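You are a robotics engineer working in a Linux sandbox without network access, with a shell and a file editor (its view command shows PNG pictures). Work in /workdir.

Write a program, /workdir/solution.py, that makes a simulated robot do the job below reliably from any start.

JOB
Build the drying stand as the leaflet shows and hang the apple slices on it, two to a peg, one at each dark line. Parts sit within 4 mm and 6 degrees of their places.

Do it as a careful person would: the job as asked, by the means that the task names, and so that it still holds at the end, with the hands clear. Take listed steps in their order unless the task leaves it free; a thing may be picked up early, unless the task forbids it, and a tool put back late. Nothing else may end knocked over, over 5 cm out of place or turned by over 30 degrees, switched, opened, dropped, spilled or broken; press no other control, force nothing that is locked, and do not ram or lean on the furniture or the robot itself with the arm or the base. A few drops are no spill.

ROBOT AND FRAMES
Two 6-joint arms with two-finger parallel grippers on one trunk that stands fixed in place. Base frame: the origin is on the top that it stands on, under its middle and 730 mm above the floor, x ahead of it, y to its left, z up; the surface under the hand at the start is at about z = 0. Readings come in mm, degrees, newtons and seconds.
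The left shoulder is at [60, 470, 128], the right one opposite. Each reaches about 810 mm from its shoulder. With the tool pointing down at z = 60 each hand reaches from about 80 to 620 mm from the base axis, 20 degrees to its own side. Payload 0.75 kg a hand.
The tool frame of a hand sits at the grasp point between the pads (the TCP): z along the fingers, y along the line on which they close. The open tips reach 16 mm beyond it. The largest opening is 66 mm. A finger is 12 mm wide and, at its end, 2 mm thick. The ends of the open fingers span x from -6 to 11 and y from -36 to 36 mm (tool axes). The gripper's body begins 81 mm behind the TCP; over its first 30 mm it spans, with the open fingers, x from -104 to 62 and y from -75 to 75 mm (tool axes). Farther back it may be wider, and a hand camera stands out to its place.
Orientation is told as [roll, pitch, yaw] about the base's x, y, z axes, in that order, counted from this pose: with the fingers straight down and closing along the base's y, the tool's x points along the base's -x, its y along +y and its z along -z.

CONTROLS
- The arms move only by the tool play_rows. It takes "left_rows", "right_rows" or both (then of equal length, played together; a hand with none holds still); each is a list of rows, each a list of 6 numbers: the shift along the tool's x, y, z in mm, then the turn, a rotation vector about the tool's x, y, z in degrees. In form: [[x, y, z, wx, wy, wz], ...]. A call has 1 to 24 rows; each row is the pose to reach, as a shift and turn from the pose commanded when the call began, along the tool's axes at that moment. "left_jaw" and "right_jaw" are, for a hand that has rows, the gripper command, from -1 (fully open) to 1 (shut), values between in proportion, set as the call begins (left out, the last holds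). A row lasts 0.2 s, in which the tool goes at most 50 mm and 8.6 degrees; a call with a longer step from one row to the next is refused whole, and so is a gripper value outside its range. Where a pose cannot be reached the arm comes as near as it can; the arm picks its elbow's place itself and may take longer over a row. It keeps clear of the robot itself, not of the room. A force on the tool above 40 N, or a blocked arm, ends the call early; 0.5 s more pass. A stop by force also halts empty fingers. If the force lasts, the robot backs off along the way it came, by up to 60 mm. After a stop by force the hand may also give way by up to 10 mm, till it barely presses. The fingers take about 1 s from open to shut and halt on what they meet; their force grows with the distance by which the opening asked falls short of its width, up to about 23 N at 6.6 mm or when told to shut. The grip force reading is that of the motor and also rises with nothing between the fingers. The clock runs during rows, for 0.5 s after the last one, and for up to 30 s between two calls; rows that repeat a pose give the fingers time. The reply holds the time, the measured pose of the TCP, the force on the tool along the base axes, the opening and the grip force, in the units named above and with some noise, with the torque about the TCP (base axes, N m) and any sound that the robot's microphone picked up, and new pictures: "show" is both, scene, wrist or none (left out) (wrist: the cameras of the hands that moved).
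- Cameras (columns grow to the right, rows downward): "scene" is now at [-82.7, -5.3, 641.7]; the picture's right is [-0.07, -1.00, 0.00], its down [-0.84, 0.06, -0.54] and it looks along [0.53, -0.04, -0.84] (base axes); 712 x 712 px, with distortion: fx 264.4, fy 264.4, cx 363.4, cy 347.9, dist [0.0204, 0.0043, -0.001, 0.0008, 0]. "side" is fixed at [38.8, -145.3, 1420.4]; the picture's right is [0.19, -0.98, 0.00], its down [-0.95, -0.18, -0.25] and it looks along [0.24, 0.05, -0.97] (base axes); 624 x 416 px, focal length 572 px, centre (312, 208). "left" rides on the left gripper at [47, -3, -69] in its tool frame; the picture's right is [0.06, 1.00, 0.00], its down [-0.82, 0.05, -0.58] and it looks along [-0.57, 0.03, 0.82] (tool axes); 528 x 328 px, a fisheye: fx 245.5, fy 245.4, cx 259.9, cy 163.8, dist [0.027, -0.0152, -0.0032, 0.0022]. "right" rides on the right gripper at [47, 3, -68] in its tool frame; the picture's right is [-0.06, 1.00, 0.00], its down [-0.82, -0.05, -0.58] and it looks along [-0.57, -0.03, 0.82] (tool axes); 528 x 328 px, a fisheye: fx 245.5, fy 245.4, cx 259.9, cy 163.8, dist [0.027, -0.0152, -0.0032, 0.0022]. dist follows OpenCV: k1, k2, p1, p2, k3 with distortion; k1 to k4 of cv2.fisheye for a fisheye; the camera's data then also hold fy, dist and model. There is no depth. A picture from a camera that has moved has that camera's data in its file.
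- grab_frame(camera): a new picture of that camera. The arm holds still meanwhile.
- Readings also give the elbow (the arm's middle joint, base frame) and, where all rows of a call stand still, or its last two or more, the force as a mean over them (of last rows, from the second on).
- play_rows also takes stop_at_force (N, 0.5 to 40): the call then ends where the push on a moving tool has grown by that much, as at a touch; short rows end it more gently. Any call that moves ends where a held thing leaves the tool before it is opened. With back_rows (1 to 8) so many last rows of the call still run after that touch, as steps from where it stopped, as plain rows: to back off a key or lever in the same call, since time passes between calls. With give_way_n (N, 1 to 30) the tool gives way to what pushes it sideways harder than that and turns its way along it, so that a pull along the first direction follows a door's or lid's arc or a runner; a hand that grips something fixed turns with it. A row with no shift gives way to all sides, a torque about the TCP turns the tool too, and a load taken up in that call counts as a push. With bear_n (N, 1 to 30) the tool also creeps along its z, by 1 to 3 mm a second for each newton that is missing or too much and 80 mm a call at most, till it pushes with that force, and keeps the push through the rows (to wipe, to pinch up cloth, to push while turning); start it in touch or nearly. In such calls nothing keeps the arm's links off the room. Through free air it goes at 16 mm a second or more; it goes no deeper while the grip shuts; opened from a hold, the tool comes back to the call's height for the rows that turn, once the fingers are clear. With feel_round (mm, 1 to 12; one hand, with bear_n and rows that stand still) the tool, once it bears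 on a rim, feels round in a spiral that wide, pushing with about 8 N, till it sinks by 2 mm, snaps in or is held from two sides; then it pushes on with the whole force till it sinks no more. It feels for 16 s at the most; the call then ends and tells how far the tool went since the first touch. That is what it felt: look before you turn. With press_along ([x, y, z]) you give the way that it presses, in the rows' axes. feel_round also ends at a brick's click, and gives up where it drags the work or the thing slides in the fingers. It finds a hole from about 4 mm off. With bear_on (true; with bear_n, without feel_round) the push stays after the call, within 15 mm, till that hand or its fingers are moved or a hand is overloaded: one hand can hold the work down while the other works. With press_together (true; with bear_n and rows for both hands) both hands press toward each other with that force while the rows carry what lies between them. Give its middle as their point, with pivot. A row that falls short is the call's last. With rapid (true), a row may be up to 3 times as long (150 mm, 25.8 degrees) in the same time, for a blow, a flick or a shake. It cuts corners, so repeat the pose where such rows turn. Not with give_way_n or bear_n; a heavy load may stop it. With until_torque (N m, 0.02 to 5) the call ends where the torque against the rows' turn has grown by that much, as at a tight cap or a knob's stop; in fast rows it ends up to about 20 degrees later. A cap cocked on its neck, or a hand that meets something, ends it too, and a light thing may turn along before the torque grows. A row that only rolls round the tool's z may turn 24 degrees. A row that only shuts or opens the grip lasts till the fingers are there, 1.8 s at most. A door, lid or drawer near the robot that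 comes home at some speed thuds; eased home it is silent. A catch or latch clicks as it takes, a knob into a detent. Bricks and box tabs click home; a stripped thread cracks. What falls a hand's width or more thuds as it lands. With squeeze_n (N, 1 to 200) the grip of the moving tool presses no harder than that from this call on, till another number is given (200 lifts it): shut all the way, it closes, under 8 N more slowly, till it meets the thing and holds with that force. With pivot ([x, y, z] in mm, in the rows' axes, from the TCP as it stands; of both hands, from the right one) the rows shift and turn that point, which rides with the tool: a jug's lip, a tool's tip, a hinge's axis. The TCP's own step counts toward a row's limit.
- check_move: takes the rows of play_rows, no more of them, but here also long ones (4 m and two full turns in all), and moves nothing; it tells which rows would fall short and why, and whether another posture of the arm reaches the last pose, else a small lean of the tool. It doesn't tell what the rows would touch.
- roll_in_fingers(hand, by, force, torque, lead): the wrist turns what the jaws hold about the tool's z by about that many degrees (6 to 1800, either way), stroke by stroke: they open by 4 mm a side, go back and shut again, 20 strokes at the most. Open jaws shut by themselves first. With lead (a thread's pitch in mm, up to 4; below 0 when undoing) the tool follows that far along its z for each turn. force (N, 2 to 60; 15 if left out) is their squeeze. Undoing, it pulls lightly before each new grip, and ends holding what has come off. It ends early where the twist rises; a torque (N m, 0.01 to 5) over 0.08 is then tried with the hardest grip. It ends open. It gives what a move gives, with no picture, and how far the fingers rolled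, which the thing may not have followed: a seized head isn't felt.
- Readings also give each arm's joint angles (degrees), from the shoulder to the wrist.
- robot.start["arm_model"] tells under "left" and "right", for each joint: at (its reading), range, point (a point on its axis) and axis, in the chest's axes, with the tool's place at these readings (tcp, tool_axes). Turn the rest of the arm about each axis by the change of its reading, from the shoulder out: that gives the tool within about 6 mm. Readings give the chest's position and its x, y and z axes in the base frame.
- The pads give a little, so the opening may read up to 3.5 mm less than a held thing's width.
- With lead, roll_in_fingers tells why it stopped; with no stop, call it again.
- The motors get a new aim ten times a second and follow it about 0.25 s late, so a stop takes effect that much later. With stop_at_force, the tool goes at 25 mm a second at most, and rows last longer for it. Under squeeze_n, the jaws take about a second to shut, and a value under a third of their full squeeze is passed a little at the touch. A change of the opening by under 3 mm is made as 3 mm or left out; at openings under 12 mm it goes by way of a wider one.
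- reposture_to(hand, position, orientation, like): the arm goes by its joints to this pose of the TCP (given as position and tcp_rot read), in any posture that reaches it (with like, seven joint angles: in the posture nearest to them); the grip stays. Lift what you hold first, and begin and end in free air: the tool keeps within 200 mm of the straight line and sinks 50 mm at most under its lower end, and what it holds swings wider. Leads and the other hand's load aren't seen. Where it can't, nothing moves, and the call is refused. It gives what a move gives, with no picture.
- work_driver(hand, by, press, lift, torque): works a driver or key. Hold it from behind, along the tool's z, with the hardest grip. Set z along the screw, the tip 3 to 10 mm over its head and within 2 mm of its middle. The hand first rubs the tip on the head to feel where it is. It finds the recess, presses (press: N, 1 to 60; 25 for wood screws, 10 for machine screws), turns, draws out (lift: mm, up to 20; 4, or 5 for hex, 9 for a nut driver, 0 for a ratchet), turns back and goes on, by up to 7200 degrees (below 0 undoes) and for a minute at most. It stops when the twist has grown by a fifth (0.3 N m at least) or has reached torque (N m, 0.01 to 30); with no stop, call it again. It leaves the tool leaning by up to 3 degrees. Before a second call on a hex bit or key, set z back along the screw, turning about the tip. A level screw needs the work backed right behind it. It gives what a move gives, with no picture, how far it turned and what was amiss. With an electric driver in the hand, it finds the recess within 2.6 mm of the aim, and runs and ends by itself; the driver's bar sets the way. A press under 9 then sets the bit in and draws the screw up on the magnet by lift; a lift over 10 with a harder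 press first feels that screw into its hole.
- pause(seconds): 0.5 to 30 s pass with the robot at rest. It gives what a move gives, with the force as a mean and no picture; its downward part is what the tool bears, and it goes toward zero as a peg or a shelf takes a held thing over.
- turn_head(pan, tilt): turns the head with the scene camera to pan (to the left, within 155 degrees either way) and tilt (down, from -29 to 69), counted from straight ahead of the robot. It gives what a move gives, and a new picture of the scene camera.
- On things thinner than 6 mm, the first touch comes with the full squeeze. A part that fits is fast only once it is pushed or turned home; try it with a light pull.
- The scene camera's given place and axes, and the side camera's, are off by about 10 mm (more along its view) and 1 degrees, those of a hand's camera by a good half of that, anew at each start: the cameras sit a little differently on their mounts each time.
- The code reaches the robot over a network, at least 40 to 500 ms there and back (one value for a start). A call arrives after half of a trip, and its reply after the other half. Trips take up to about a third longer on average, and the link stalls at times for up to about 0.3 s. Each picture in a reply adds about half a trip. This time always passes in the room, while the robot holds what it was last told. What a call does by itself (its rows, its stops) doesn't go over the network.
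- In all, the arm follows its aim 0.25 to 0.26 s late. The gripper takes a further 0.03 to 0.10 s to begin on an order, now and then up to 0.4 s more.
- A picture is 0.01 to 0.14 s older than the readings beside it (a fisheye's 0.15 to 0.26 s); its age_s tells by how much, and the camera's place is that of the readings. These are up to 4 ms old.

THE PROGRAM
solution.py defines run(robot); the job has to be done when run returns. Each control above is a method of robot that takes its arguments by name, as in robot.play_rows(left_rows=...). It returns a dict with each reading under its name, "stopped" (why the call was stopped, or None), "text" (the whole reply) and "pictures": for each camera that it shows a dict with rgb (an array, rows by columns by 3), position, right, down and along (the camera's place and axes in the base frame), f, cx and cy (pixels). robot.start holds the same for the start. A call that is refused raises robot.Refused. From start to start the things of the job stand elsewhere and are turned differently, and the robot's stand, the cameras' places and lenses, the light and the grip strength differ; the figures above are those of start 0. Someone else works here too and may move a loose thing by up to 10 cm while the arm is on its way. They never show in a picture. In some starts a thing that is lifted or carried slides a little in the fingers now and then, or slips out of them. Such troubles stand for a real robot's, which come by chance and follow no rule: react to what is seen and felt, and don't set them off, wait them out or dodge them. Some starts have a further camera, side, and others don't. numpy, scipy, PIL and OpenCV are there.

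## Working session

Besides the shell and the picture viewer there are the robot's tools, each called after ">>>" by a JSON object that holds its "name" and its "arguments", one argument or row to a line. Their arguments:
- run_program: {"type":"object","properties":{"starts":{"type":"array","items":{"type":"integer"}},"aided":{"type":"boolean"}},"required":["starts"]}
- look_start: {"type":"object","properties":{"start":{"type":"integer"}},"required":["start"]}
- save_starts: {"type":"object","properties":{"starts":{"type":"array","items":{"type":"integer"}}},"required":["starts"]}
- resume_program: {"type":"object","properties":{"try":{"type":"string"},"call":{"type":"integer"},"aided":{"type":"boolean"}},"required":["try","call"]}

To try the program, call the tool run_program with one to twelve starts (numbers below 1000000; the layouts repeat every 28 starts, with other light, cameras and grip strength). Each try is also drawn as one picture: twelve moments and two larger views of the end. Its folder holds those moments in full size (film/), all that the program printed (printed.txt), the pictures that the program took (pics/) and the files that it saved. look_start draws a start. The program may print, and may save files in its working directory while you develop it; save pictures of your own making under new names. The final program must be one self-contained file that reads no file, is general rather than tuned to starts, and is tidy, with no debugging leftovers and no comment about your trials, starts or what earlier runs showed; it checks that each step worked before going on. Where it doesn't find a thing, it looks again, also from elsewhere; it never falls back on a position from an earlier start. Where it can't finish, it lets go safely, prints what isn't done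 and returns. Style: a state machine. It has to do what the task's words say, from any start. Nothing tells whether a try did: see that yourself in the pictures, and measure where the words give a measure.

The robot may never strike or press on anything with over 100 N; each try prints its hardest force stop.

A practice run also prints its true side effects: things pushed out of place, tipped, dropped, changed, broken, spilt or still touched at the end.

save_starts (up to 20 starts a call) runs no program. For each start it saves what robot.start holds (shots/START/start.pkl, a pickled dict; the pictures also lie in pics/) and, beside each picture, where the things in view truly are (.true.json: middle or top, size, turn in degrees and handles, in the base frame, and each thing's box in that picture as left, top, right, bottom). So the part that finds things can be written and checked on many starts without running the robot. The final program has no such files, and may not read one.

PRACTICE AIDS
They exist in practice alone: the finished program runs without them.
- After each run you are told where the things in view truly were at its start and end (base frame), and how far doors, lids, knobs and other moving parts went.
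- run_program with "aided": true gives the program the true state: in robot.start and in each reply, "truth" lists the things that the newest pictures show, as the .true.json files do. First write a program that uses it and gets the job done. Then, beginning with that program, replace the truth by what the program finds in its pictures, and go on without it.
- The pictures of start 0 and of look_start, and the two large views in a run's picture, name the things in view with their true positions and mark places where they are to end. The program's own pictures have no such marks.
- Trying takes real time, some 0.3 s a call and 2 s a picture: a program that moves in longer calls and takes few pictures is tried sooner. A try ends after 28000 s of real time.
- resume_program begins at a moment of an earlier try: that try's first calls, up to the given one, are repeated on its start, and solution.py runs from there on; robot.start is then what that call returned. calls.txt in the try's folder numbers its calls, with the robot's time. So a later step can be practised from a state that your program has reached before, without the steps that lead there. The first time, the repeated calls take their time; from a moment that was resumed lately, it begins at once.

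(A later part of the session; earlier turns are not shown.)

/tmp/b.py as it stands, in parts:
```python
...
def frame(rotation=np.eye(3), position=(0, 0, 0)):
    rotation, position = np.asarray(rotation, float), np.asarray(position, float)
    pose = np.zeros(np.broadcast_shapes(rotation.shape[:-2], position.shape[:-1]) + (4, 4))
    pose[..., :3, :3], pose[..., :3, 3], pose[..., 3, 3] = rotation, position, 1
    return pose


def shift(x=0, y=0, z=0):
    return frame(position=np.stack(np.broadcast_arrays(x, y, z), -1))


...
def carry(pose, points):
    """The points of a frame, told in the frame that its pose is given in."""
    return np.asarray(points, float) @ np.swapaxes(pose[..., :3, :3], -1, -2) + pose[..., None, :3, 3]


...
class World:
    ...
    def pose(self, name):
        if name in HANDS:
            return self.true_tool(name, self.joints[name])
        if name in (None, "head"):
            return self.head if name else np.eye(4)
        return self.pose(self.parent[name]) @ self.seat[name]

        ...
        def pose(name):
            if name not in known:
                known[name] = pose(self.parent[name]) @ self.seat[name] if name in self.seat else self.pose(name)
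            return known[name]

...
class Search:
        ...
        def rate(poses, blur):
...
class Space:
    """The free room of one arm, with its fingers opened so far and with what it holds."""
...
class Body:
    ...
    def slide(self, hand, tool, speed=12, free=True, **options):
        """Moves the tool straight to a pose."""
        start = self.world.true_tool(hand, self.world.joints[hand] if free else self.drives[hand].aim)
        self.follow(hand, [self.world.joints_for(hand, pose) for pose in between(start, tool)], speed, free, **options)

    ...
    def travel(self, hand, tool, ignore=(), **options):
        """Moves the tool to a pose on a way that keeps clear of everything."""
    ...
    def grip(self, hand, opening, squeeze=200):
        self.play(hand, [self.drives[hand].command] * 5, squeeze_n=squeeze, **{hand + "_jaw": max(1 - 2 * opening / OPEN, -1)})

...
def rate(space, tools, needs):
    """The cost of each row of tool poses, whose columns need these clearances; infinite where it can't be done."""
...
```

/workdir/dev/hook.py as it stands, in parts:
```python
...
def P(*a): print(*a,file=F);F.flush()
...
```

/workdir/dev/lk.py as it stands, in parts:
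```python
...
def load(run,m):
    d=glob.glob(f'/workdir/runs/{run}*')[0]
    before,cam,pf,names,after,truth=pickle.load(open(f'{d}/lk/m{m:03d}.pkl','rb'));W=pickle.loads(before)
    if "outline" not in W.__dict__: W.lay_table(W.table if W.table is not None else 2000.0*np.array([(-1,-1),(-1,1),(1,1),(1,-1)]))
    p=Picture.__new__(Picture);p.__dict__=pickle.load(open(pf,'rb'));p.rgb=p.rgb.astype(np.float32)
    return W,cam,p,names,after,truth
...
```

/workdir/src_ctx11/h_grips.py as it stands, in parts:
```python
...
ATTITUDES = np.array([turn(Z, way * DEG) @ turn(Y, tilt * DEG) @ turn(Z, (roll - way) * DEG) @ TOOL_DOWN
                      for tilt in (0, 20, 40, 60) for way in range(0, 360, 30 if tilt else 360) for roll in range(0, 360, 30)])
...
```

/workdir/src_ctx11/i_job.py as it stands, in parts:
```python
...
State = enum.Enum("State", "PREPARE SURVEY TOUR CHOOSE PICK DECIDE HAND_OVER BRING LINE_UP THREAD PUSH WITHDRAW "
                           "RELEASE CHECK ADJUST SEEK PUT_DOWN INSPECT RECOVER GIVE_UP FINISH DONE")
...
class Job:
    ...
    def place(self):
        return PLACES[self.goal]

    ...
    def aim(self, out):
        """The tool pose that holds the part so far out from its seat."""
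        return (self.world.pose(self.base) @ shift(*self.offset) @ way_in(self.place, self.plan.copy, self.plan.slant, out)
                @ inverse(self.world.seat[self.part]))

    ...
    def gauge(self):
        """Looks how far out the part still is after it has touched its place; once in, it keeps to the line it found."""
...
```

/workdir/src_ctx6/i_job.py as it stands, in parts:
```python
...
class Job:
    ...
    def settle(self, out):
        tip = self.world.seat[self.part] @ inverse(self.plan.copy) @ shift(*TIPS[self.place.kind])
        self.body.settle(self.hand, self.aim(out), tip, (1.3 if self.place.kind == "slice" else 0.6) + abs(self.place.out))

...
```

```bash
cd /workdir/src; cat a_geometry.py b_shapes.py
```

```text
"""Builds the apple drying stand and hangs the slices on it.

Lengths are in mm, angles in radians unless named otherwise, poses are 4x4 matrices.
The cameras match edge models of the parts; a Kalman filter turns the matches into the poses
of the parts and the errors of the arms and cameras; a state machine plans and makes the moves.
"""
import collections
import enum
import functools
import itertools

import cv2
import numpy as np
from scipy.optimize import nnls
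from scipy.sparse.csgraph import dijkstra
from scipy.spatial import cKDTree
from scipy.spatial.transform import Rotation

# ---------------------------------------------------------------- geometry

X, Y, Z = 0, 1, 2
DEG = np.pi / 180
RANDOM = np.random.default_rng(1)


def frame(rotation=np.eye(3), position=(0, 0, 0)):
    rotation, position = np.asarray(rotation, float), np.asarray(position, float)
    pose = np.zeros(np.broadcast_shapes(rotation.shape[:-2], position.shape[:-1]) + (4, 4))
    pose[..., :3, :3], pose[..., :3, 3], pose[..., 3, 3] = rotation, position, 1
    return pose


def shift(x=0, y=0, z=0):
    return frame(position=np.stack(np.broadcast_arrays(x, y, z), -1))


def turn(axis, angle):
    pose = np.zeros(np.shape(angle) + (4, 4)) + np.eye(4)
    a, b = (axis + 1) % 3, (axis + 2) % 3
    pose[..., a, a] = pose[..., b, b] = np.cos(angle)
    pose[..., b, a], pose[..., a, b] = np.sin(angle), -np.sin(angle)
    return pose


def inverse(pose):
    back = np.swapaxes(pose[..., :3, :3], -1, -2)
    return frame(back, -(back @ pose[..., :3, 3:])[..., 0])


def carry(pose, points):
    """The points of a frame, told in the frame that its pose is given in."""
    return np.asarray(points, float) @ np.swapaxes(pose[..., :3, :3], -1, -2) + pose[..., None, :3, 3]


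def twist(step):
    """The pose of a shift and a rotation vector."""
    return frame(Rotation.from_rotvec(step[..., 3:]).as_matrix(), step[..., :3])


def untwist(pose):
    return np.r_[pose[:3, 3], Rotation.from_matrix(pose[:3, :3]).as_rotvec()]


def adjoint(pose):
    """Takes a small twist from the pose's own frame to the outer one."""
    rotation, matrix = pose[:3, :3], np.zeros((6, 6))
    matrix[:3, :3] = matrix[3:, 3:] = rotation
    matrix[:3, 3:] = np.cross(pose[:3, 3], rotation.T).T
    return matrix


def spread(shifts, degrees):
    """The covariance of a twist with these standard deviations."""
    return np.diag(np.r_[np.ones(3) * shifts, np.ones(3) * degrees * DEG] ** 2)


def gap(a, b):
    """The distance and the angle in degrees between two poses."""
    step = untwist(inverse(a) @ b)
    return np.linalg.norm(step[:3]), np.linalg.norm(step[3:]) / DEG


def between(a, b, step=8, degrees=3):
    """Evenly spaced poses on the straight way from a (left out) to b."""
    whole = untwist(inverse(a) @ b)
    distance, angle = gap(a, b)
    count = int(max(1, np.ceil(distance / step), np.ceil(angle / degrees)))
    return np.array([a @ twist(whole * (i + 1) / count) for i in range(count)])


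def unit(vectors):
    return vectors / (np.linalg.norm(vectors, axis=-1, keepdims=True) + 1e-12)


# ---------------------------------------------------------------- arm kinematics

HANDS = ("right", "left")
OTHER = {"right": "left", "left": "right"}
SHOULDER = {"right": np.array([60, -470, 128.0]), "left": np.array([60, 470, 128.0])}
MIRROR = {"right": np.ones(6), "left": np.array([-1, 1, 1, -1, 1, -1.0])}
UPPER_ARM, ELBOW_OFFSET, FOREARM, HAND_LENGTH = 300, 59.55, 300, 199.8
JOINT_AXES = (Z, Y, Y, X, Y, X)
JOINT_SEATS = (shift(), shift(), shift(ELBOW_OFFSET, 0, UPPER_ARM) @ turn(Y, -np.pi / 2),
               shift(FOREARM), shift(), shift())
TOOL_SEAT = shift(HAND_LENGTH) @ turn(Y, np.pi / 2)
LOWEST = np.array([-150, -95, 24, -170, 12, -170]) * DEG
HIGHEST = np.array([150, 66, 160, 170, 120, 170]) * DEG
TOOL_DOWN = turn(Y, np.pi)


def links(hand, joints):
    """The frames of the six joints and, last, of the tool."""
    pose, frames = shift(*SHOULDER[hand]), []
    for index, (seat, axis) in enumerate(zip(JOINT_SEATS, JOINT_AXES)):
        pose = pose @ seat @ turn(axis, joints[..., index])
        frames.append(pose)
    return frames + [pose @ TOOL_SEAT]


def forward(hand, joints):
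    return links(hand, joints)[-1]


def jacobian(hand, joints):
    """The tool's twist, in its own frame, for a turn of each joint."""
    *frames, tool = links(hand, joints)
    back = inverse(tool)
    return np.stack([adjoint(back @ f)[:, 3 + axis] for f, axis in zip(frames, JOINT_AXES)], 1)


def solve(hand, tool):
    """The joint angles for tool poses, with the elbow up and the wrist bent down."""
    wrist = tool[..., :3, 3] - HAND_LENGTH * tool[..., :3, 2] - SHOULDER[hand]
    upper, lean = np.hypot(UPPER_ARM, ELBOW_OFFSET), np.arctan2(ELBOW_OFFSET, UPPER_ARM)
    cosine = np.clip(((wrist ** 2).sum(-1) - upper ** 2 - FOREARM ** 2) / (2 * upper * FOREARM), -1, 1)
    bend, waist = np.arccos(cosine), np.arctan2(wrist[..., 1], wrist[..., 0])
    lift = (np.arctan2(np.hypot(wrist[..., 0], wrist[..., 1]), wrist[..., 2]) - lean
            - np.arctan2(FOREARM * np.sin(bend), upper + FOREARM * cosine))
    rest = inverse(turn(Z, waist) @ turn(Y, lift + bend + lean - np.pi / 2)) @ tool @ inverse(TOOL_SEAT)
    return np.stack([waist, lift, bend + lean, np.arctan2(rest[..., 1, 0], -rest[..., 2, 0]),
                     np.arccos(np.clip(rest[..., 0, 0], -1, 1)),
                     np.arctan2(rest[..., 0, 1], rest[..., 0, 2])], -1)


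def leeway(joints):
    """Degrees to the nearest limit of the joints' working ranges; below zero where out of reach.

    Near full stretch a degree of the elbow gains little reach, and so counts less.
    """
    above, below = (joints - LOWEST) / DEG, (HIGHEST - joints) / DEG
    above[..., 2] *= np.clip(0.25 + above[..., 2] / 80, 0.4, 1)
    return np.minimum(above, below).min(-1)


def sag(hand, joints):
    """How far the arm's weight turns each joint off its command."""
    *frames, tool = links(hand, joints)
    elbow, wrist = frames[2][:3, 3], frames[3][:3, 3]
    weights = ((2, 8.0, 0.3 * SHOULDER[hand] + 0.7 * elbow), (3, 7.4, (elbow + wrist) / 2),
               (6, 8.8, carry(tool, [(-10, 0, -110)])[0]))
    torque = np.zeros(6)
    for bearers, weight, middle in weights:
        for j in range(bearers):
            torque[j] += frames[j][:3, JOINT_AXES[j]] @ np.cross(middle - frames[j][:3, 3], (0, 0, -weight))
    return torque / 1000 * np.array([0, 0.135, 0.165, 0.6, 0.3, 0]) * DEG
from a_geometry import *

# ---------------------------------------------------------------- the shapes of the things

TABLE, WOOD, SHADE, BROWN, FLESH, PEEL, BLUE, WHITE, BLACK = range(9)
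# For each colour: log(red / green), log(blue / green), and 0.4 log(brightness / the table's).
TINTS = np.array([(-0.27, -0.02, 0), (0.21, -0.44, 0.2), (0.25, -0.45, -0.2), (0.5, -0.68, 0), (0.03, -0.33, 0.16),
                  (0.7, -0.4, 0), (-0.5, 0.65, -0.25), (0, 0, 0.36), (0, 0, -0.36)], np.float32)

BOARD_TOP, SOCKET_TOP, SOCKET_Y = 25, 58, 55
MAST_HEIGHT, FORK_FLOOR = 145, 115
HOLES = (-125, -45, 45, 125)
PEG_RADIUS, PEG_LENGTH, TENON, DARK_LINES = 5.5, 112, 22, (36, 82)
SLICE_RADIUS, CORE_RADIUS, SLICE_HALF = 31.2, 11.3, 4
REST_SLOTS = (-63, -21, 21, 63)
RACK_SLOTS = tuple(itertools.product((-40, 40), (-66, -22, 22, 66)))


class Shape:
    """A thing's solids, and points along the edges that a picture may show of them.

    A point with a radius stands for a rounded edge or a rod, whose outline depends on the view.
    A point with an inward direction borders a patch of its own colour; one with an outward direction
    shows from that side only. Rods and rings lie along y.
    """

    def __init__(self, colour):
        self.colour = colour
        self.boxes, self.rods, self.pieces = [], [], []
        self.edge(np.zeros((0, 3)), 0)

    def box(self, x, y, z):
        self.boxes.append(np.array([sorted(x), sorted(y), sorted(z)], float).T)

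    def edge(self, points, along, colour=None, inward=0, radius=0, slope=0, outward=0):
        ones, threes = np.ones(len(points), int), np.ones((len(points), 3))
        self.pieces.append((points, along * threes, (colour or self.colour) * ones, inward * threes,
                            radius * ones, slope * ones, outward * threes, len(self.pieces) * ones))

    def line(self, a, b, **details):
        a, b = np.array(a, float), np.array(b, float)
        length = np.linalg.norm(b - a)
        steps = np.linspace(1.5, length - 1.5, max(1, int(length / 1.5) - 1))
        self.edge(a + steps[:, None] * unit(b - a), unit(b - a), **details)

    def rectangle(self, x, y, z, hollow=False):
        corners = np.array([(x[0], y[0], z), (x[1], y[0], z), (x[1], y[1], z), (x[0], y[1], z)])
        for a, b in zip(corners, np.roll(corners, 1, 0)):
            self.line(a, b, **(dict(colour=SHADE, inward=unit(corners.mean(0) - (a + b) / 2)) if hollow else {}))

    def posts(self, x, y, z):
        for at in itertools.product(x, y):
            self.line((*at, z[0]), (*at, z[1]))

    def rounded_box(self, x, y, z, radius):
        self.box(*[(low + 0.3 * radius, high - 0.3 * radius) for low, high in (x, y, z)])
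        low, high = np.array([x, y, z], float).T + [[radius], [-radius]]
        for axis, signs in itertools.product(range(3), itertools.product((-1, 1), repeat=2)):
            outward = np.insert(signs, axis, 0)
            self.line(np.where(outward > 0, high, low), np.where(outward < 0, low, high),
                      radius=radius, outward=outward)

    def ring(self, middle, radius, hollow=False, **details):
        angles = np.linspace(0, 2 * np.pi, max(20, int(radius * 5)), endpoint=False)
        spokes = np.c_[np.cos(angles), 0 * angles, np.sin(angles)]
        self.edge(middle + radius * spokes, np.cross(spokes, (0, 1, 0)),
                  **(dict(colour=SHADE, inward=-spokes) if hollow else details))

    def band(self, y, half, radius, colour):
        for side in (-1, 1):
            self.ring((0, y + side * half, 0), radius, colour=colour, inward=(0, -side, 0))

    def flanks(self, y, radii, colour=None):
        share = np.linspace(0, 1, max(3, int((y[1] - y[0]) / 1.5) + 1))[1:-1]
        points = np.outer(y[0] + share * (y[1] - y[0]), (0, 1, 0))
        for side in (1, -1):
            self.edge(points, (0, 1, 0), colour, radius=side * (radii[0] + share * (radii[1] - radii[0])),
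                      slope=(radii[1] - radii[0]) / (y[1] - y[0]))

    def finish(self):
        (self.points, self.along, self.colours, self.inward, self.radius, self.slope, self.outward,
         self.piece) = [np.concatenate(column) for column in zip(*self.pieces)]
        self.boxes = np.array(self.boxes).reshape(-1, 2, 3)
        rods = [[(-r, y0, -r), (r, y1, r)] for y0, y1, r, _ in self.rods]
        self.hull = np.concatenate([self.boxes, np.array(rods, float).reshape(-1, 2, 3)])
        spots = np.r_[self.hull.reshape(-1, 3), self.points]
        self.bounds = np.array([spots.min(0), spots.max(0)])
        self.middle, self.size = self.bounds.mean(0), np.linalg.norm(np.ptp(self.bounds, axis=0)) / 2
        return self

    def distance(self, points):
        """How far points lie outside the solids; below zero inside."""
        points = points[..., None, :]
        beyond = [np.maximum(self.boxes[:, 0] - points, points - self.boxes[:, 1])]
        for y0, y1, radius, core in self.rods:
            spoke = np.hypot(points[..., X], points[..., Z])
            beyond.append(np.stack([np.maximum(spoke - radius, core - spoke if core else -radius),
                                    np.maximum(y0 - points[..., Y], points[..., Y] - y1), 0 * spoke - radius], -1))
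        beyond = np.concatenate(beyond, -2)
        return (np.linalg.norm(np.maximum(beyond, 0), axis=-1) + np.minimum(beyond.max(-1), 0)).min(-1)

    def filling(self, count):
        """Points spread at random through the solids."""
        points = RANDOM.uniform(*self.bounds, (30 * count, 3))
        return points[self.distance(points) < 0][:count]

    def outline(self, eye):
        """The edge points and their directions as seen from the eye, and which of them apply."""
        points, along = self.points.copy(), self.along.copy()
        valid = ~self.outward.any(1) | ((unit(eye - points) * self.outward).sum(1) > 0.2)
        curved = self.radius != 0
        radius, slope, outward = self.radius[curved], self.slope[curved], self.outward[curved]
        sight = eye - points[curved]
        ahead = (sight * along[curved]).sum(1)
        sight -= ahead[:, None] * along[curved]
        cosine = (abs(radius) + slope * ahead) / (np.linalg.norm(sight, axis=1) + 1e-9)
        side = np.cross(along[curved], unit(sight))
        side *= np.sign(np.where(outward.any(1), (side * outward).sum(1), radius))[:, None]
        normal = unit(sight) * cosine[:, None] + side * np.sqrt(np.maximum(1 - cosine ** 2, 0))[:, None]
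        valid[curved] = (abs(cosine) < 1) & (normal * outward >= 0).all(1)
        points[curved] += abs(radius)[:, None] * normal
        along[curved] += slope[:, None] * normal
        return points, along, valid

    def cast(self, eye, rays, shrink=0):
        """How far each ray from the eye goes till it meets a solid."""
        rays = np.where(abs(rays) < 1e-9, 1e-9, rays)
        a = (self.boxes[:, 0] + shrink - eye) / rays[:, None]
        b = (self.boxes[:, 1] - shrink - eye) / rays[:, None]
        enter, leave = np.minimum(a, b).max(2), np.maximum(a, b).min(2)
        depth = np.where((enter < leave) & (enter > 0), enter, np.inf).min(1, initial=np.inf)
        square = rays[:, X] ** 2 + rays[:, Z] ** 2
        nearest = -(eye[X] * rays[:, X] + eye[Z] * rays[:, Z]) / square
        miss = eye[X] ** 2 + eye[Z] ** 2 - nearest ** 2 * square
        for y0, y1, radius, core in self.rods:
            a, b = (y0 + shrink - eye[Y]) / rays[:, Y], (y1 - shrink - eye[Y]) / rays[:, Y]
            half = np.sqrt(np.maximum((radius - shrink) ** 2 - miss, 0) / square)
            enter = np.maximum(np.minimum(a, b), nearest - half)
            leave = np.minimum(np.maximum(a, b), nearest + half)
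            if core:
                half = np.sqrt(np.maximum((core + shrink) ** 2 - miss, 0) / square)
                enter = np.where(abs(enter - nearest) < half, nearest + half, enter)
            depth = np.minimum(depth, np.where((enter < leave) & (enter > 0), enter, np.inf))
        return depth


def foot_shape():
    """The origin is under the board's middle; the pegs will point to -y."""
    shape = Shape(WOOD)
    shape.rounded_box((-160, 160), (-85, 85), (0, BOARD_TOP), 5.6)
    shape.box((-150, 150), (-75, 75), (0, BOARD_TOP))
    x, y, z = (-22.4, 22.4), (SOCKET_Y - 28.4, SOCKET_Y + 28.4), (BOARD_TOP, SOCKET_TOP)
    for side in (-1, 1):
        for chamfer in (0, 1.8):
            height = (BOARD_TOP, SOCKET_TOP - 2 + chamfer / 0.9)
            shape.box((side * (12.4 + chamfer), side * 22.4), y, height)
            shape.box(x, (SOCKET_Y + side * (18.4 + chamfer), SOCKET_Y + side * 28.4), height)
    shape.rectangle(x, y, SOCKET_TOP)
    shape.posts(x, y, z)
    shape.rectangle((-14.2, 14.2), (SOCKET_Y - 20.2, SOCKET_Y + 20.2), SOCKET_TOP)
    shape.rectangle((-12.4, 12.4), (SOCKET_Y - 18.4, SOCKET_Y + 18.4), SOCKET_TOP - 2, hollow=True)
    return shape.finish()


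def mast_shape():
    """The origin is under the mast; the fork is open along x. Its prongs taper, and are chamfered on the inside."""
    shape, x, y, chamfer, tip = Shape(WOOD), (-12, 12), (-18, 18), MAST_HEIGHT - 3, 10.9
    shape.box(x, y, (0, FORK_FLOOR))
    shape.rectangle(x, y, 0)
    shape.posts(x, y, (0, FORK_FLOOR))
    shape.posts(x, (-7.4, 7.4), (FORK_FLOOR, chamfer))
    for side in (-1, 1):
        shape.box(x, (side * 7.4, side * 9), (FORK_FLOOR - 1, chamfer))
        for half, height in ((11.8, 10), (11.45, 20), (11.1, 30)):
            shape.box((-half, half), (side * 8.8, side * 18), (FORK_FLOOR - 1, FORK_FLOOR + height))
        shape.rectangle((-tip, tip), (side * 8.8, side * 18), MAST_HEIGHT)
        shape.line((side * 12, -7.4, FORK_FLOOR), (side * 12, 7.4, FORK_FLOOR))
        for face in y:
            shape.line((side * 12, face, FORK_FLOOR), (side * tip, face, MAST_HEIGHT))
    return shape.finish()


def bar_shape():
    """The origin is in the middle of the waist; the holes run along y."""
    shape, y, z = Shape(WOOD), (-12, 12), (-15, 15)
    shape.box((-14, 14), (-7, 7), z)
    for side in (-1, 1):
        shape.box((side * 12.5, side * 150), y, z)
        shape.posts((side * 12.5, side * 150), y, z)
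        for height in z:
            shape.line((-12.5, side * 7, height), (12.5, side * 7, height))
            shape.line((side * 150, -12, height), (side * 150, 12, height))
            for face in (-1, 1):
                shape.line((side * 12.5, face * 12, height), (side * 150, face * 12, height))
                shape.line((side * 12.5, face * 7, height), (side * 12.5, face * 12, height))
        for x in HOLES:
            shape.ring((x, side * 12, 0), 4.1, hollow=True)
    return shape.finish()


def peg_shape():
    """The origin is in the shoulder; the tenon points to +y."""
    shape = Shape(WOOD)
    shape.rods = [(5 - PEG_LENGTH, 0, PEG_RADIUS, 0), (-PEG_LENGTH, 0, 3, 0), (-1, TENON - 3, 4, 0), (0, TENON, 2, 0)]
    shape.flanks((-PEG_LENGTH, 5 - PEG_LENGTH), (3, PEG_RADIUS))
    shape.flanks((5 - PEG_LENGTH, 0), (PEG_RADIUS, PEG_RADIUS))
    shape.flanks((0, TENON - 3), (4, 4))
    shape.flanks((TENON - 3, TENON), (4, 2))
    for y, radius in ((-PEG_LENGTH, 3), (0, PEG_RADIUS), (TENON, 2)):
        shape.ring((0, y, 0), radius)
    for line in DARK_LINES:
        shape.band(-line, 0.9, PEG_RADIUS, SHADE)
    return shape.finish()


def slice_shape():
    shape = Shape(FLESH)
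    shape.rods = [(-SLICE_HALF, SLICE_HALF, SLICE_RADIUS, CORE_RADIUS)]
    shape.flanks((-SLICE_HALF, SLICE_HALF), (SLICE_RADIUS, SLICE_RADIUS), PEEL)
    shape.band(0, 2.75, SLICE_RADIUS, PEEL)
    for side in (-1, 1):
        for radius in (SLICE_RADIUS, CORE_RADIUS):
            shape.ring((0, side * SLICE_HALF, 0), radius, outward=(0, side, 0))
    return shape.finish()


def rest_shape():
    """The pegs lie along y."""
    shape = Shape(BROWN)
    shape.rounded_box((-85, 85), (-50, 50), (0, 7.7), 2)
    ends = [-85] + [x + side * 7.3 for x in REST_SLOTS for side in (-1, 1)] + [85]
    for rail in ((-44.5, -34.4), (34.4, 44.5)):
        shape.box((-85, 85), rail, (0, 21))
        for tooth in zip(ends[::2], ends[1::2]):
            shape.box(tooth, rail, (16, 28))
            shape.rectangle(tooth, rail, 28)
    return shape.finish()


def rack_shape():
    """The slices face along y."""
    shape = Shape(BLUE)
    shape.rounded_box((-80, 80), (-85, 85), (0, 7), 1.5)
    for x, y in RACK_SLOTS:
        for side in (-1, 1):
            shape.box((x - 32.5, x + 32.5), (y + side * 5, y + side * 8), (0, 24))
    return shape.finish()


def leaflet_shape():
    """A tent whose ridge runs along x."""
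    shape = Shape(WHITE)
    for level in range(10):
        half = 96.5 * (1 - level / 10)
        shape.box((-210, 210), (-half, half), (26.5 * level, 26.5 * (level + 1)))
    shape.rectangle((-210, 210), (-96.5, 96.5), 0)
    for x, y in itertools.product((-210, 210), (-96.5, 96.5)):
        shape.line((x, y, 0), (x, 0, 265))
    return shape.finish()


SHAPES = {"foot": foot_shape(), "mast": mast_shape(), "bar": bar_shape(), "peg": peg_shape(),
          "slice": slice_shape(), "rest": rest_shape(), "rack": rack_shape(), "leaflet": leaflet_shape()}

# Each edge of a finger: its two ends, and the way from it into the finger.
FINGER_EDGES = np.array([
    [(-2.3, 0.3, 12.2), (-20.7, 5.45, -38.8), (0, 1, 0)], [(14.5, 15.2, -13.3), (8.85, 3.1, 14.8), (-1, 0, 0)],
    [(6.9, 4.8, -25.3), (10.0, 6.5, -41.9), (1, 0, 0)], [(10.5, 6.55, -43.4), (15.8, 7.2, -49.1), (1, 0, 1)],
    [(12.2, 7.8, -55.9), (5.8, 7.6, -56.0), (0, 0, -1)]])
FINGER_HIDES = np.array([
    [(-30, 8, -65), (-5, 0, 14), (5.5, -0.3, 17), (8.5, 2.2, 17), (20, 27, -40), (20, 70, -55), (-30, 70, -75)],
    [(-30, 8, -65), (21, 6, -42), (24, 6, -45), (24, 27, -45), (24, 70, -55), (0, 70, -75), (-30, 70, -75)]])


def on_finger(points, side, opening):
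    """Points of a finger, told from its inner face, in the tool's frame."""
    return (np.asarray(points, float) + (0, opening / 2, 0)) * (1, side, 1)


def open_fingers_shape(opening):
    shape = Shape(TABLE)
    for side, (a, b, inward) in itertools.product((-1, 1), FINGER_EDGES):
        shape.line(*on_finger((a, b), side, opening), colour=BLACK, inward=inward * (1, side, 1))
    return shape.finish()


def finger_section(depth):
    """The span in x and in y of a finger, so far behind its tip."""
    return (-5 - 0.3 * depth, 7 + 0.2 * depth), (0.1 * depth, 2 + 0.43 * depth)


@functools.lru_cache(None)
def gripper_shape(opening):
    shape, depths = Shape(BLACK), (0, 6, 14, 24, 36, 52, 72, 90)
    for side, (near, far) in itertools.product((-1, 1), zip(depths, depths[1:])):
        x, y = finger_section(min(far, 72))
        shape.box((x[0], x[1] + 12 * (far == 72)), side * (opening / 2 + np.array([0.1 * near, y[1]])), (16 - near, 16 - far))
    shape.box((-33, 33), (-78, 78), (-104, -72))
    shape.box((-115, 66), (-24, 24), (-145, -92))
    shape.box((33, 66), (-16, 16), (-95, -62))
    shape.box((-40, 40), (-40, 40), (-235, -100))
    return shape.finish()


def block_shape(*boxes, colour=BLACK):
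    shape = Shape(colour)
    for box in boxes:
        shape.box(*box)
    return shape.finish()


UPPER_ARM_SHAPE = block_shape(((-35, 35), (-45, 45), (0, 340)), ((0, 95), (-45, 45), (250, 345)))
FOREARM_SHAPE = block_shape(((-40, 320), (-38, 38), (-38, 38)))
TRUNK_SHAPE = block_shape(((-60, 35), (-40, 40), (0, 200)), ((-130, 10), (-45, 45), (200, 560)),
                          *[((-140, 150), (y - 100, y + 100), (0, 25)) for y in (-470, 470)],
                          *[((-10, 130), (y - 70, y + 70), (0, 170)) for y in (-470, 470)])


def kind_of(name):
    return name.rstrip("0123456789")
```

```bash
cd /workdir; python - <<'E'
import pickle,glob,collections,re
c=collections.Counter();keys=collections.Counter()
for f in sorted(glob.glob('runs/03[0-3]_*/calls.pkl')):
    for n,name,k,r in pickle.load(open(f,'rb')):
        for a in r: keys[a]+=1
        for a in r:
            if 'sound' in a or 'heard' in a: c[str(r[a])[:80]]+=1
print(c);print(keys)
print(r['text'][:900])
E
cat dev/exp2.py | head -60; ls start0/pics
```

```text
Counter({'thud, thud': 1, 'thud': 1})
Counter({'stopped': 21268, 'text': 21268, 'clock': 21152, 'left_position': 21152, 'left_tcp_rot': 21152, 'left_wrist_force': 21152, 'left_torque': 21152, 'left_grip_width': 21152, 'left_grasp_force': 21152, 'left_joint angles': 21152, 'left_elbow': 21152, 'right_position': 21152, 'right_tcp_rot': 21152, 'right_wrist_force': 21152, 'right_torque': 21152, 'right_grip_width': 21152, 'right_grasp_force': 21152, 'right_joint angles': 21152, 'right_elbow': 21152, 'chest position': 21152, 'chest axes': 21152, 'head pan, tilt': 21152, 'left_mean force': 19596, 'right_mean force': 19596, "right joints allow a turn about the tool's z of": 16741, "left joints allow a turn about the tool's z of": 4299, 'stops so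 far': 1150, 'taken': 116, 'heard': 2, 'stopped in row 7 (right hand)': 2, 'stopped in row 9 (right hand)': 1, 'stopped in row 24 (right hand)': 1})
clock: 1091.0
left_position: [286.5, 464.1, 320.4]
left_tcp_rot: [-2.0, -1.3, 2.1]
left_wrist_force: [0.7, 0.5, -0.4]
left_mean force: [0.16, 0.15, -0.32]
left_torque: [-0.02, -0.04, -0.02]
left_grip_width: 27.5
left_grasp_force: 0.1
left_joint angles: [-0.3, -23.2, 0.0, 95.3, 2.1, 106.6, 2.4]
left_elbow: [-4.0, 470.3, 427.0]
right_position: [289.1, -475.8, 321.0]
right_tcp_rot: [-2.9, 0.1, 1.8]
right_wrist_force: [5.4, 0.9, 4.1]
right_mean force: [4.67, 0.67, 3.78]
right_torque: [-0.05, -0.06, 0.05]
right_grip_width: 65.5
right_grasp_force: 0.1
right_joint angles: [1.1, -21.8, 0.0, 94.0, -3.1, 107.9, -1.7]
right_elbow: [4.2, -470.9, 429.0]
right joints allow a turn about the tool's z of: [170.0, -170.0]
chest position: [0.1, -0.1, 128.0]
chest axes: [[1.0, 0.0, 0.0], [0.0, 1.0, 0.0], [0.0, 0.0, 1.0]]
head pan, tilt: [0.0, 63.0]
import hook,numpy as np,i_job as J
from i_job import *
def offset(j): return untwist(inverse(j.world.pose(j.base)@j.place.seat)@j.world.pose(j.part)@inverse(j.plan.copy)@shift(0,22,0))[:3]
def trials(job):
    P=hook.P;body=job.body;hand=job.hand;pl=job.place;aim0=job.aim
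    for e in (0,0,-1.5,1.5,-3,3,0,-1.5,1.5):
        def aim(out):
            B=job.world.pose(job.base);return B@shift(e)@inverse(B)@aim0(out)
        job.aim=aim
        job.line_up();txt=[offset(job).round(1)]
        T=[aim(pl.depth+o) for o in (1.5,0,-1.5,-3,-4.5,-6)]
        for t in T:
            body.slide(hand,t,4,False);txt.append(offset(job).round(1))
        job.gauge()
        P('trial',e,*txt,'SEEN',offset(job).round(1))
        body.slide(hand,job.aim(pl.depth+14),8,False);job.gauge()
    del job.aim
def stop(job):
    if job.state==State.LINE_UP and job.place.kind=='peg': trials(job);return True
000_left.json
000_left.png
000_right.json
000_right.png
000_scene.json
000_scene.png
000_side.json
000_side.png
```

View /workdir/start0/pics/000_scene.png

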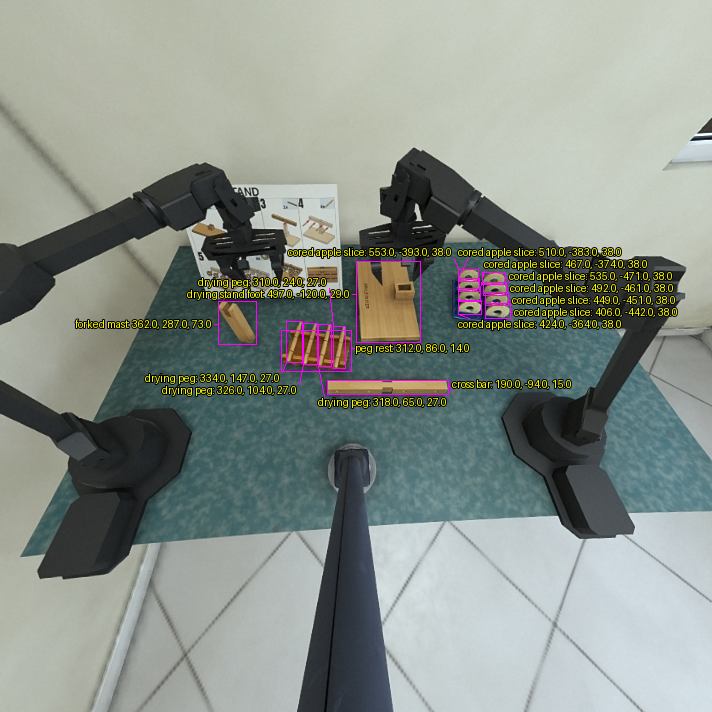

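```bash
cd /workdir; cat > dev/exp4.py <<'E'
"""does a firm push lock a joint?"""
import hook,numpy as np,i_job as J
from i_job import *
done=set()
def say(job,tag):
    r=job.body.reply;h=job.hand
    hook.P('EXP',tag,'F',r[h+'_wrist_force'],'other',r[OTHER[h]+'_wrist_force'],'heard',r.get('heard'),'stopped',r['stopped'])
def test(job):
    body,world,hand,pl=job.body,job.world,job.hand,job.place
    say(job,pl.kind+' start')
    if pl.kind=='peg':
        o=OTHER[hand];foot=world.pose('foot');x=-np.sign(pl.seat[0,3])*90
        point=carry(foot,[(x,-62,BOARD_TOP)])[0]
        body.grip(o,0)
        tools=frame(position=point)@ATTITUDES@shift(z=-16)
        c=rate(Space(world,o,0),(shift(z=40)@tools)[:,None],(15,))+8*(1+tools[:,2,2])
        t=tools[c.argmin()];hook.P('EXP hold cost',c.min())
        body.travel(o,shift(z=40)@t);body.settle(o,shift(z=10)@t)
        f0=body.reply[o+'_wrist_force'][2]
        for d in range(0,40,3):
            body.slide(o,shift(z=-d)@t,4,False);say(job,'hold %d'%d)
            if abs(body.reply[o+'_wrist_force'][2]-f0)>24: break
    f0=np.array(body.reply[hand+'_wrist_force'])
    tool=job.aim(0);way=world.pose(job.base)[:3,:3]@pl.out
    for d in range(3,40,3):
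        body.slide(hand,shift(*-way*d)@tool,3,False);say(job,'push %d'%d)
        if abs(np.array(body.reply[hand+'_wrist_force'])@way)>(28 if pl.kind!='peg' else 24): break
    hook.P('EXP pushed, out',job.gauge())
    body.slide(hand,tool,3,False);say(job,'eased')
    hook.P('EXP eased, out',job.gauge())
    for d in (4,8,12):
        body.slide(hand,shift(*way*d)@tool,3,False);say(job,'pull %d'%d)
        hook.P('EXP pulled',d,'out',job.gauge(),'foot z',world.pose('foot')[2,3])
    job.stalls=0;job.state=State.PUSH
def stop(job):
    if job.state==State.RELEASE and job.place.kind not in done:
        done.add(job.place.kind);test(job)
        return job.place.kind=='peg'
E
cat > solution.py <<'E'
import sys
sys.path.insert(0, '/workdir/dev')
import hook, exp4


def run(robot):
    hook.run(robot, stop=exp4.stop, dump=False)
E
```

```text
(no output)
```

>>> {"name": "run_program", "arguments": {
  "starts": [108]
}}

```text
start 108: the program ran to its end; ended at 631 s after 305 calls; force stops 0; side effects: gr dryer foot is still touched; gr peg is still touched; picture: runs/034_start108/film.png
truly, at the start (base frame, mm): drying stand foot middle [429.0, -169.0, 29.0], turned 174.0 degrees; forked mast middle [56.0, -130.0, 73.0], turned -70.0 degrees; cross bar middle [157.0, -94.0, 15.0], turned -94.0 degrees; drying peg middle [248.0, 250.0, 27.0], turned -60.0 degrees; cored apple slice middle [215.0, -358.0, 38.0], turned -85.0 degrees; cored apple slice middle [222.0, -437.0, 38.0], turned -85.0 degrees; drying peg middle [270.0, 212.0, 27.0], turned -60.0 degrees; cored apple slice middle [259.0, -354.0, 38.0], turned -85.0 degrees; cored apple slice middle [266.0, -433.0, 38.0], turned -85.0 degrees; drying peg middle [290.0, 177.0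, 27.0], turned -60.0 degrees; cored apple slice middle [303.0, -350.0, 38.0], turned -85.0 degrees; cored apple slice middle [310.0, -430.0, 38.0], turned -85.0 degrees; drying peg middle [311.0, 141.0, 27.0], turned -60.0 degrees; cored apple slice middle [347.0, -346.0, 38.0], turned -85.0 degrees; cored apple slice middle [354.0, -426.0, 38.0], turned -85.0 degrees; peg rest middle [271.0, 190.0, 14.0], turned -60.0 degrees
truly, at the end (base frame, mm): drying stand foot middle [425.0, -178.0, 29.0], turned 170.0 degrees; forked mast middle [416.0, -232.0, 97.0], turned 170.0 degrees; cross bar middle [417.0, -231.0, 155.0], turned -8.0 degrees; drying peg middle [247.0, 251.0, 27.0], turned -60.0 degrees; cored apple slice middle [215.0, -358.0, 38.0], turned -85.0 degrees; cored apple slice middle [222.0, -437.0, 38.0], turned -85.0 degrees; drying peg middle [268.0, 215.0, 27.0], turned -60.0 degrees; cored apple slice middle [259.0, -354.0, 38.0], turned -85.0 degrees; cored apple slice middle [266.0, -433.0, 38.0], turned -85.0 degrees; drying peg middle [289.0, 178.0, 27.0], turned -60.0 degrees; cored apple slice middle [303.0, -350.0, 38.0], turned -85.0 degrees; cored apple slice middle [310.0, -430.0, 38.0], turned -85.0 degrees; drying peg middle [554.0, -178.0, 155.0], turned 161.0 degrees; cored apple slice middle [347.0, -346.0, 38.0], turned -85.0 degrees; cored apple slice middle [354.0, -426.0, 38.0], turned -85.0 degrees; slice rack middle [284.0, -392.0, 12.0], turned -85.0 degrees
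undone ['hole 1', 'hole 2', 'hole 3', 'hole 4', 'inner line of peg 3', 'inner line of peg 1', 'inner line of peg 4', 'inner line of peg 2', 'outer line of peg 3', 'outer line of peg 1', 'outer line of peg 4', 'outer line of peg 2'] end PUSH 2 calls 305 real 596
```

```bash
cd /workdir; grep EXP runs/034_start108/log.txt | cut -c1-170
```

```text
EXP mast start F [0.9, 0.1, 1.7] other [-0.4, -0.3, 0.4] heard None stopped None
EXP push 3 F [-5.0, -2.9, -1.9] other [0.7, -0.9, 0.0] heard None stopped None
EXP push 6 F [-0.3, 0.0, 5.9] other [-0.1, -0.3, 0.5] heard None stopped None
EXP push 9 F [0.0, 1.2, 10.8] other [0.3, 0.2, 0.2] heard None stopped None
EXP push 12 F [-1.1, -0.1, 13.4] other [-0.1, 0.3, -1.1] heard None stopped None
EXP push 15 F [-2.3, -0.5, 16.9] other [-0.2, -0.1, -0.8] heard None stopped None
EXP push 18 F [-4.7, -2.4, 19.2] other [-0.3, 0.0, 0.9] heard None stopped None
EXP push 21 F [-3.9, -3.4, 22.1] other [1.4, 0.0, 0.8] heard None stopped None
EXP push 24 F [-5.2, -3.8, 23.3] other [-0.8, 0.8, -0.3] heard None stopped None
EXP push 27 F [-6.5, -3.5, 22.9] other [0.8, -0.2, -0.1] heard None stopped None
EXP push 30 F [-6.5, -4.8, 23.7] other [-0.1, 0.1, -0.4] heard None stopped None
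EXP push 33 F [-5.6, -4.7, 24.4] other [0.2, 1.1, 0.3] heard None stopped None
EXP push 36 F [-7.5, -5.1, 24.1] other [0.7, -1.0, -1.0] heard None stopped None
EXP push 39 F [-6.1, -5.1, 23.9] other [-0.2, 0.1, 0.5] heard None stopped None
EXP pushed, out -0.8757333906744833
EXP eased F [-0.1, -0.6, -4.0] other [-0.3, 0.9, 0.5] heard None stopped None
EXP eased, out 11.959035754244972
EXP pull 4 F [-1.0, -0.3, -4.4] other [0.1, -0.4, -0.2] heard None stopped None
EXP pulled 4 out 16.268919160663785 foot z 0.05023877201122579
EXP pull 8 F [1.4, 1.0, -4.7] other [0.2, -0.1, 0.4] heard None stopped None
EXP pulled 8 out 18.896667592480533 foot z 0.0520780484269389
EXP pull 12 F [0.2, -0.3, -4.3] other [0.5, -1.0, -0.1] heard None stopped None
EXP pulled 12 out 22.70654988027409 foot z 0.05928465602585209
EXP bar start F [0.9, 1.1, 4.3] other [0.1, -0.5, 0.2] heard None stopped None
EXP push 3 F [-2.3, -2.3, 2.9] other [1.2, -0.2, -0.4] heard None stopped None
EXP push 6 F [0.8, 1.1, 12.2] other [0.4, -0.8, 0.4] heard None stopped None
EXP push 9 F [-1.2, -0.7, 12.9] other [0.1, -0.4, 1.0] heard None stopped None
EXP push 12 F [-2.6, -0.4, 16.7] other [0.4, -0.3, -0.8] heard None stopped None
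EXP push 15 F [-3.3, -1.9, 17.7] other [-1.0, 0.8, 1.1] heard None stopped None
EXP push 18 F [-3.8, -2.1, 20.6] other [0.0, 0.9, -0.7] heard None stopped None
EXP push 21 F [-4.7, -3.8, 23.6] other [-0.5, -0.3, -0.2] heard None stopped None
EXP push 24 F [-4.4, -2.9, 23.2] other [0.2, -0.3, 0.1] heard None stopped None
EXP push 27 F [-5.5, -5.4, 22.6] other [0.0, -0.8, -0.5] heard None stopped None
EXP push 30 F [-5.8, -3.0, 23.1] other [-0.5, 0.8, -0.4] heard None stopped None
EXP push 33 F [-6.7, -3.9, 21.5] other [-0.7, -0.8, -0.4] heard None stopped None
EXP push 36 F [-5.0, -5.1, 22.1] other [0.7, -0.6, 0.0] heard None stopped None
EXP push 39 F [-5.3, -5.1, 24.4] other [0.6, 0.9, 0.0] heard None stopped None
EXP pushed, out 0.5778199553538457
EXP eased F [-1.5, -1.5, -3.6] other [-0.3, -0.4, 0.1] heard None stopped None
EXP eased, out 19.0680756494221
EXP pull 4 F [-0.7, -0.6, -3.6] other [-0.2, -0.1, 0.6] heard None stopped None
EXP pulled 4 out 21.981780357226228 foot z 0.02338465201155188
EXP pull 8 F [-1.6, -0.1, -4.1] other [0.6, -0.1, 0.2] heard None stopped None
EXP pulled 8 out 25.610300635208375 foot z 0.02340039812881087
EXP pull 12 F [-0.3, -0.2, -4.1] other [-0.1, 0.1, 0.3] heard None stopped None
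EXP pulled 12 out 29.038291068312333 foot z 0.02550864233953572
EXP peg start F [7.2, 6.3, 0.5] other [0.2, -0.3, 0.7] heard None stopped None
EXP hold cost 2.105600011929197
EXP hold 0 F [4.2, 3.3, 0.2] other [0.2, -0.1, 1.8] heard None stopped None
EXP hold 3 F [4.2, 4.0, -0.4] other [0.0, 1.3, 4.4] heard None stopped None
EXP hold 6 F [3.5, 3.5, 1.3] other [-4.2, 8.2, 6.4] heard None stopped None
EXP hold 9 F [3.7, 3.4, -0.1] other [-3.7, 6.6, 7.7] heard None stopped None
EXP hold 12 F [3.2, 2.3, -0.4] other [-3.0, 4.3, 8.7] heard None stopped None
EXP hold 15 F [3.1, 3.8, -0.3] other [-0.9, 2.8, 9.9] heard None stopped None
EXP hold 18 F [3.5, 3.4, 0.6] other [-3.0, 5.7, 12.9] heard None stopped None
EXP hold 21 F [3.2, 3.0, 0.2] other [-3.8, 5.5, 14.4] heard None stopped None
EXP hold 24 F [3.5, 4.1, 0.7] other [-1.3, 2.8, 14.8] heard None stopped None
EXP hold 27 F [3.0, 3.3, 0.6] other [-2.7, 5.9, 16.5] heard None stopped None
EXP hold 30 F [2.7, 2.4, -0.4] other [-1.7, 4.6, 17.5] heard None stopped None
EXP hold 33 F [2.8, 2.7, -0.9] other [-1.3, 4.1, 19.1] heard None stopped None
EXP hold 36 F [2.9, 3.4, 0.4] other [-1.1, 3.6, 19.4] heard None stopped None
EXP hold 39 F [2.5, 3.1, -1.4] other [-3.7, 8.3, 21.6] heard None stopped None
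EXP push 3 F [8.3, 5.8, 1.1] other [-2.9, 7.6, 22.1] heard None stopped None
EXP push 6 F [7.6, 5.7, -0.2] other [-3.0, 7.7, 22.6] heard None stopped None
EXP push 9 F [9.9, 7.5, 1.9] other [-3.3, 7.1, 22.8] heard None stopped None
EXP push 12 F [11.0, 10.2, 0.9] other [-3.3, 6.7, 22.4] heard None stopped None
EXP push 15 F [12.5, 10.7, 0.7] other [-3.2, 7.2, 22.1] heard None stopped None
EXP push 18 F [10.0, 11.4, 0.6] other [-2.9, 6.7, 21.3] heard None stopped None
EXP push 21 F [12.5, 11.5, 0.6] other [-3.0, 4.1, 20.3] heard None stopped None
EXP push 24 F [12.1, 12.4, -0.1] other [-3.7, 5.1, 20.0] heard None stopped None
EXP push 27 F [12.4, 12.5, 0.3] other [-2.4, 4.6, 19.6] heard None stopped None
EXP push 30 F [11.8, 12.6, 0.4] other [-2.4, 4.0, 19.7] heard None stopped None
EXP push 33 F [12.2, 12.8, 0.5] other [-0.7, 3.3, 18.7] heard None stopped None
EXP push 36 F [13.0, 12.4, 0.1] other [-1.2, 2.1, 19.4] heard None stopped None
EXP push 39 F [13.4, 13.3, 0.9] other [-1.3, 3.2, 19.1] heard None stopped None
EXP pushed, out 0.4466256975343015
EXP eased F [-6.8, -5.9, 0.1] other [-1.4, 3.3, 18.5] heard None stopped None
EXP eased, out 7.088500963117667
EXP pull 4 F [-6.6, -6.2, -0.2] other [-0.9, 2.5, 18.6] heard None stopped None
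EXP pulled 4 out 8.86285131445041 foot z 0.21101132355554789
EXP pull 8 F [-7.8, -5.4, 1.1] other [-0.6, 1.9, 19.2] heard None stopped None
EXP pulled 8 out 12.53024274757442 foot z 0.21208847484272408
EXP pull 12 F [-8.0, -6.5, 0.1] other [-0.5, 2.4, 19.6] heard None stopped None
EXP pulled 12 out 15.232909127759712 foot z 0.21332537847853808
```

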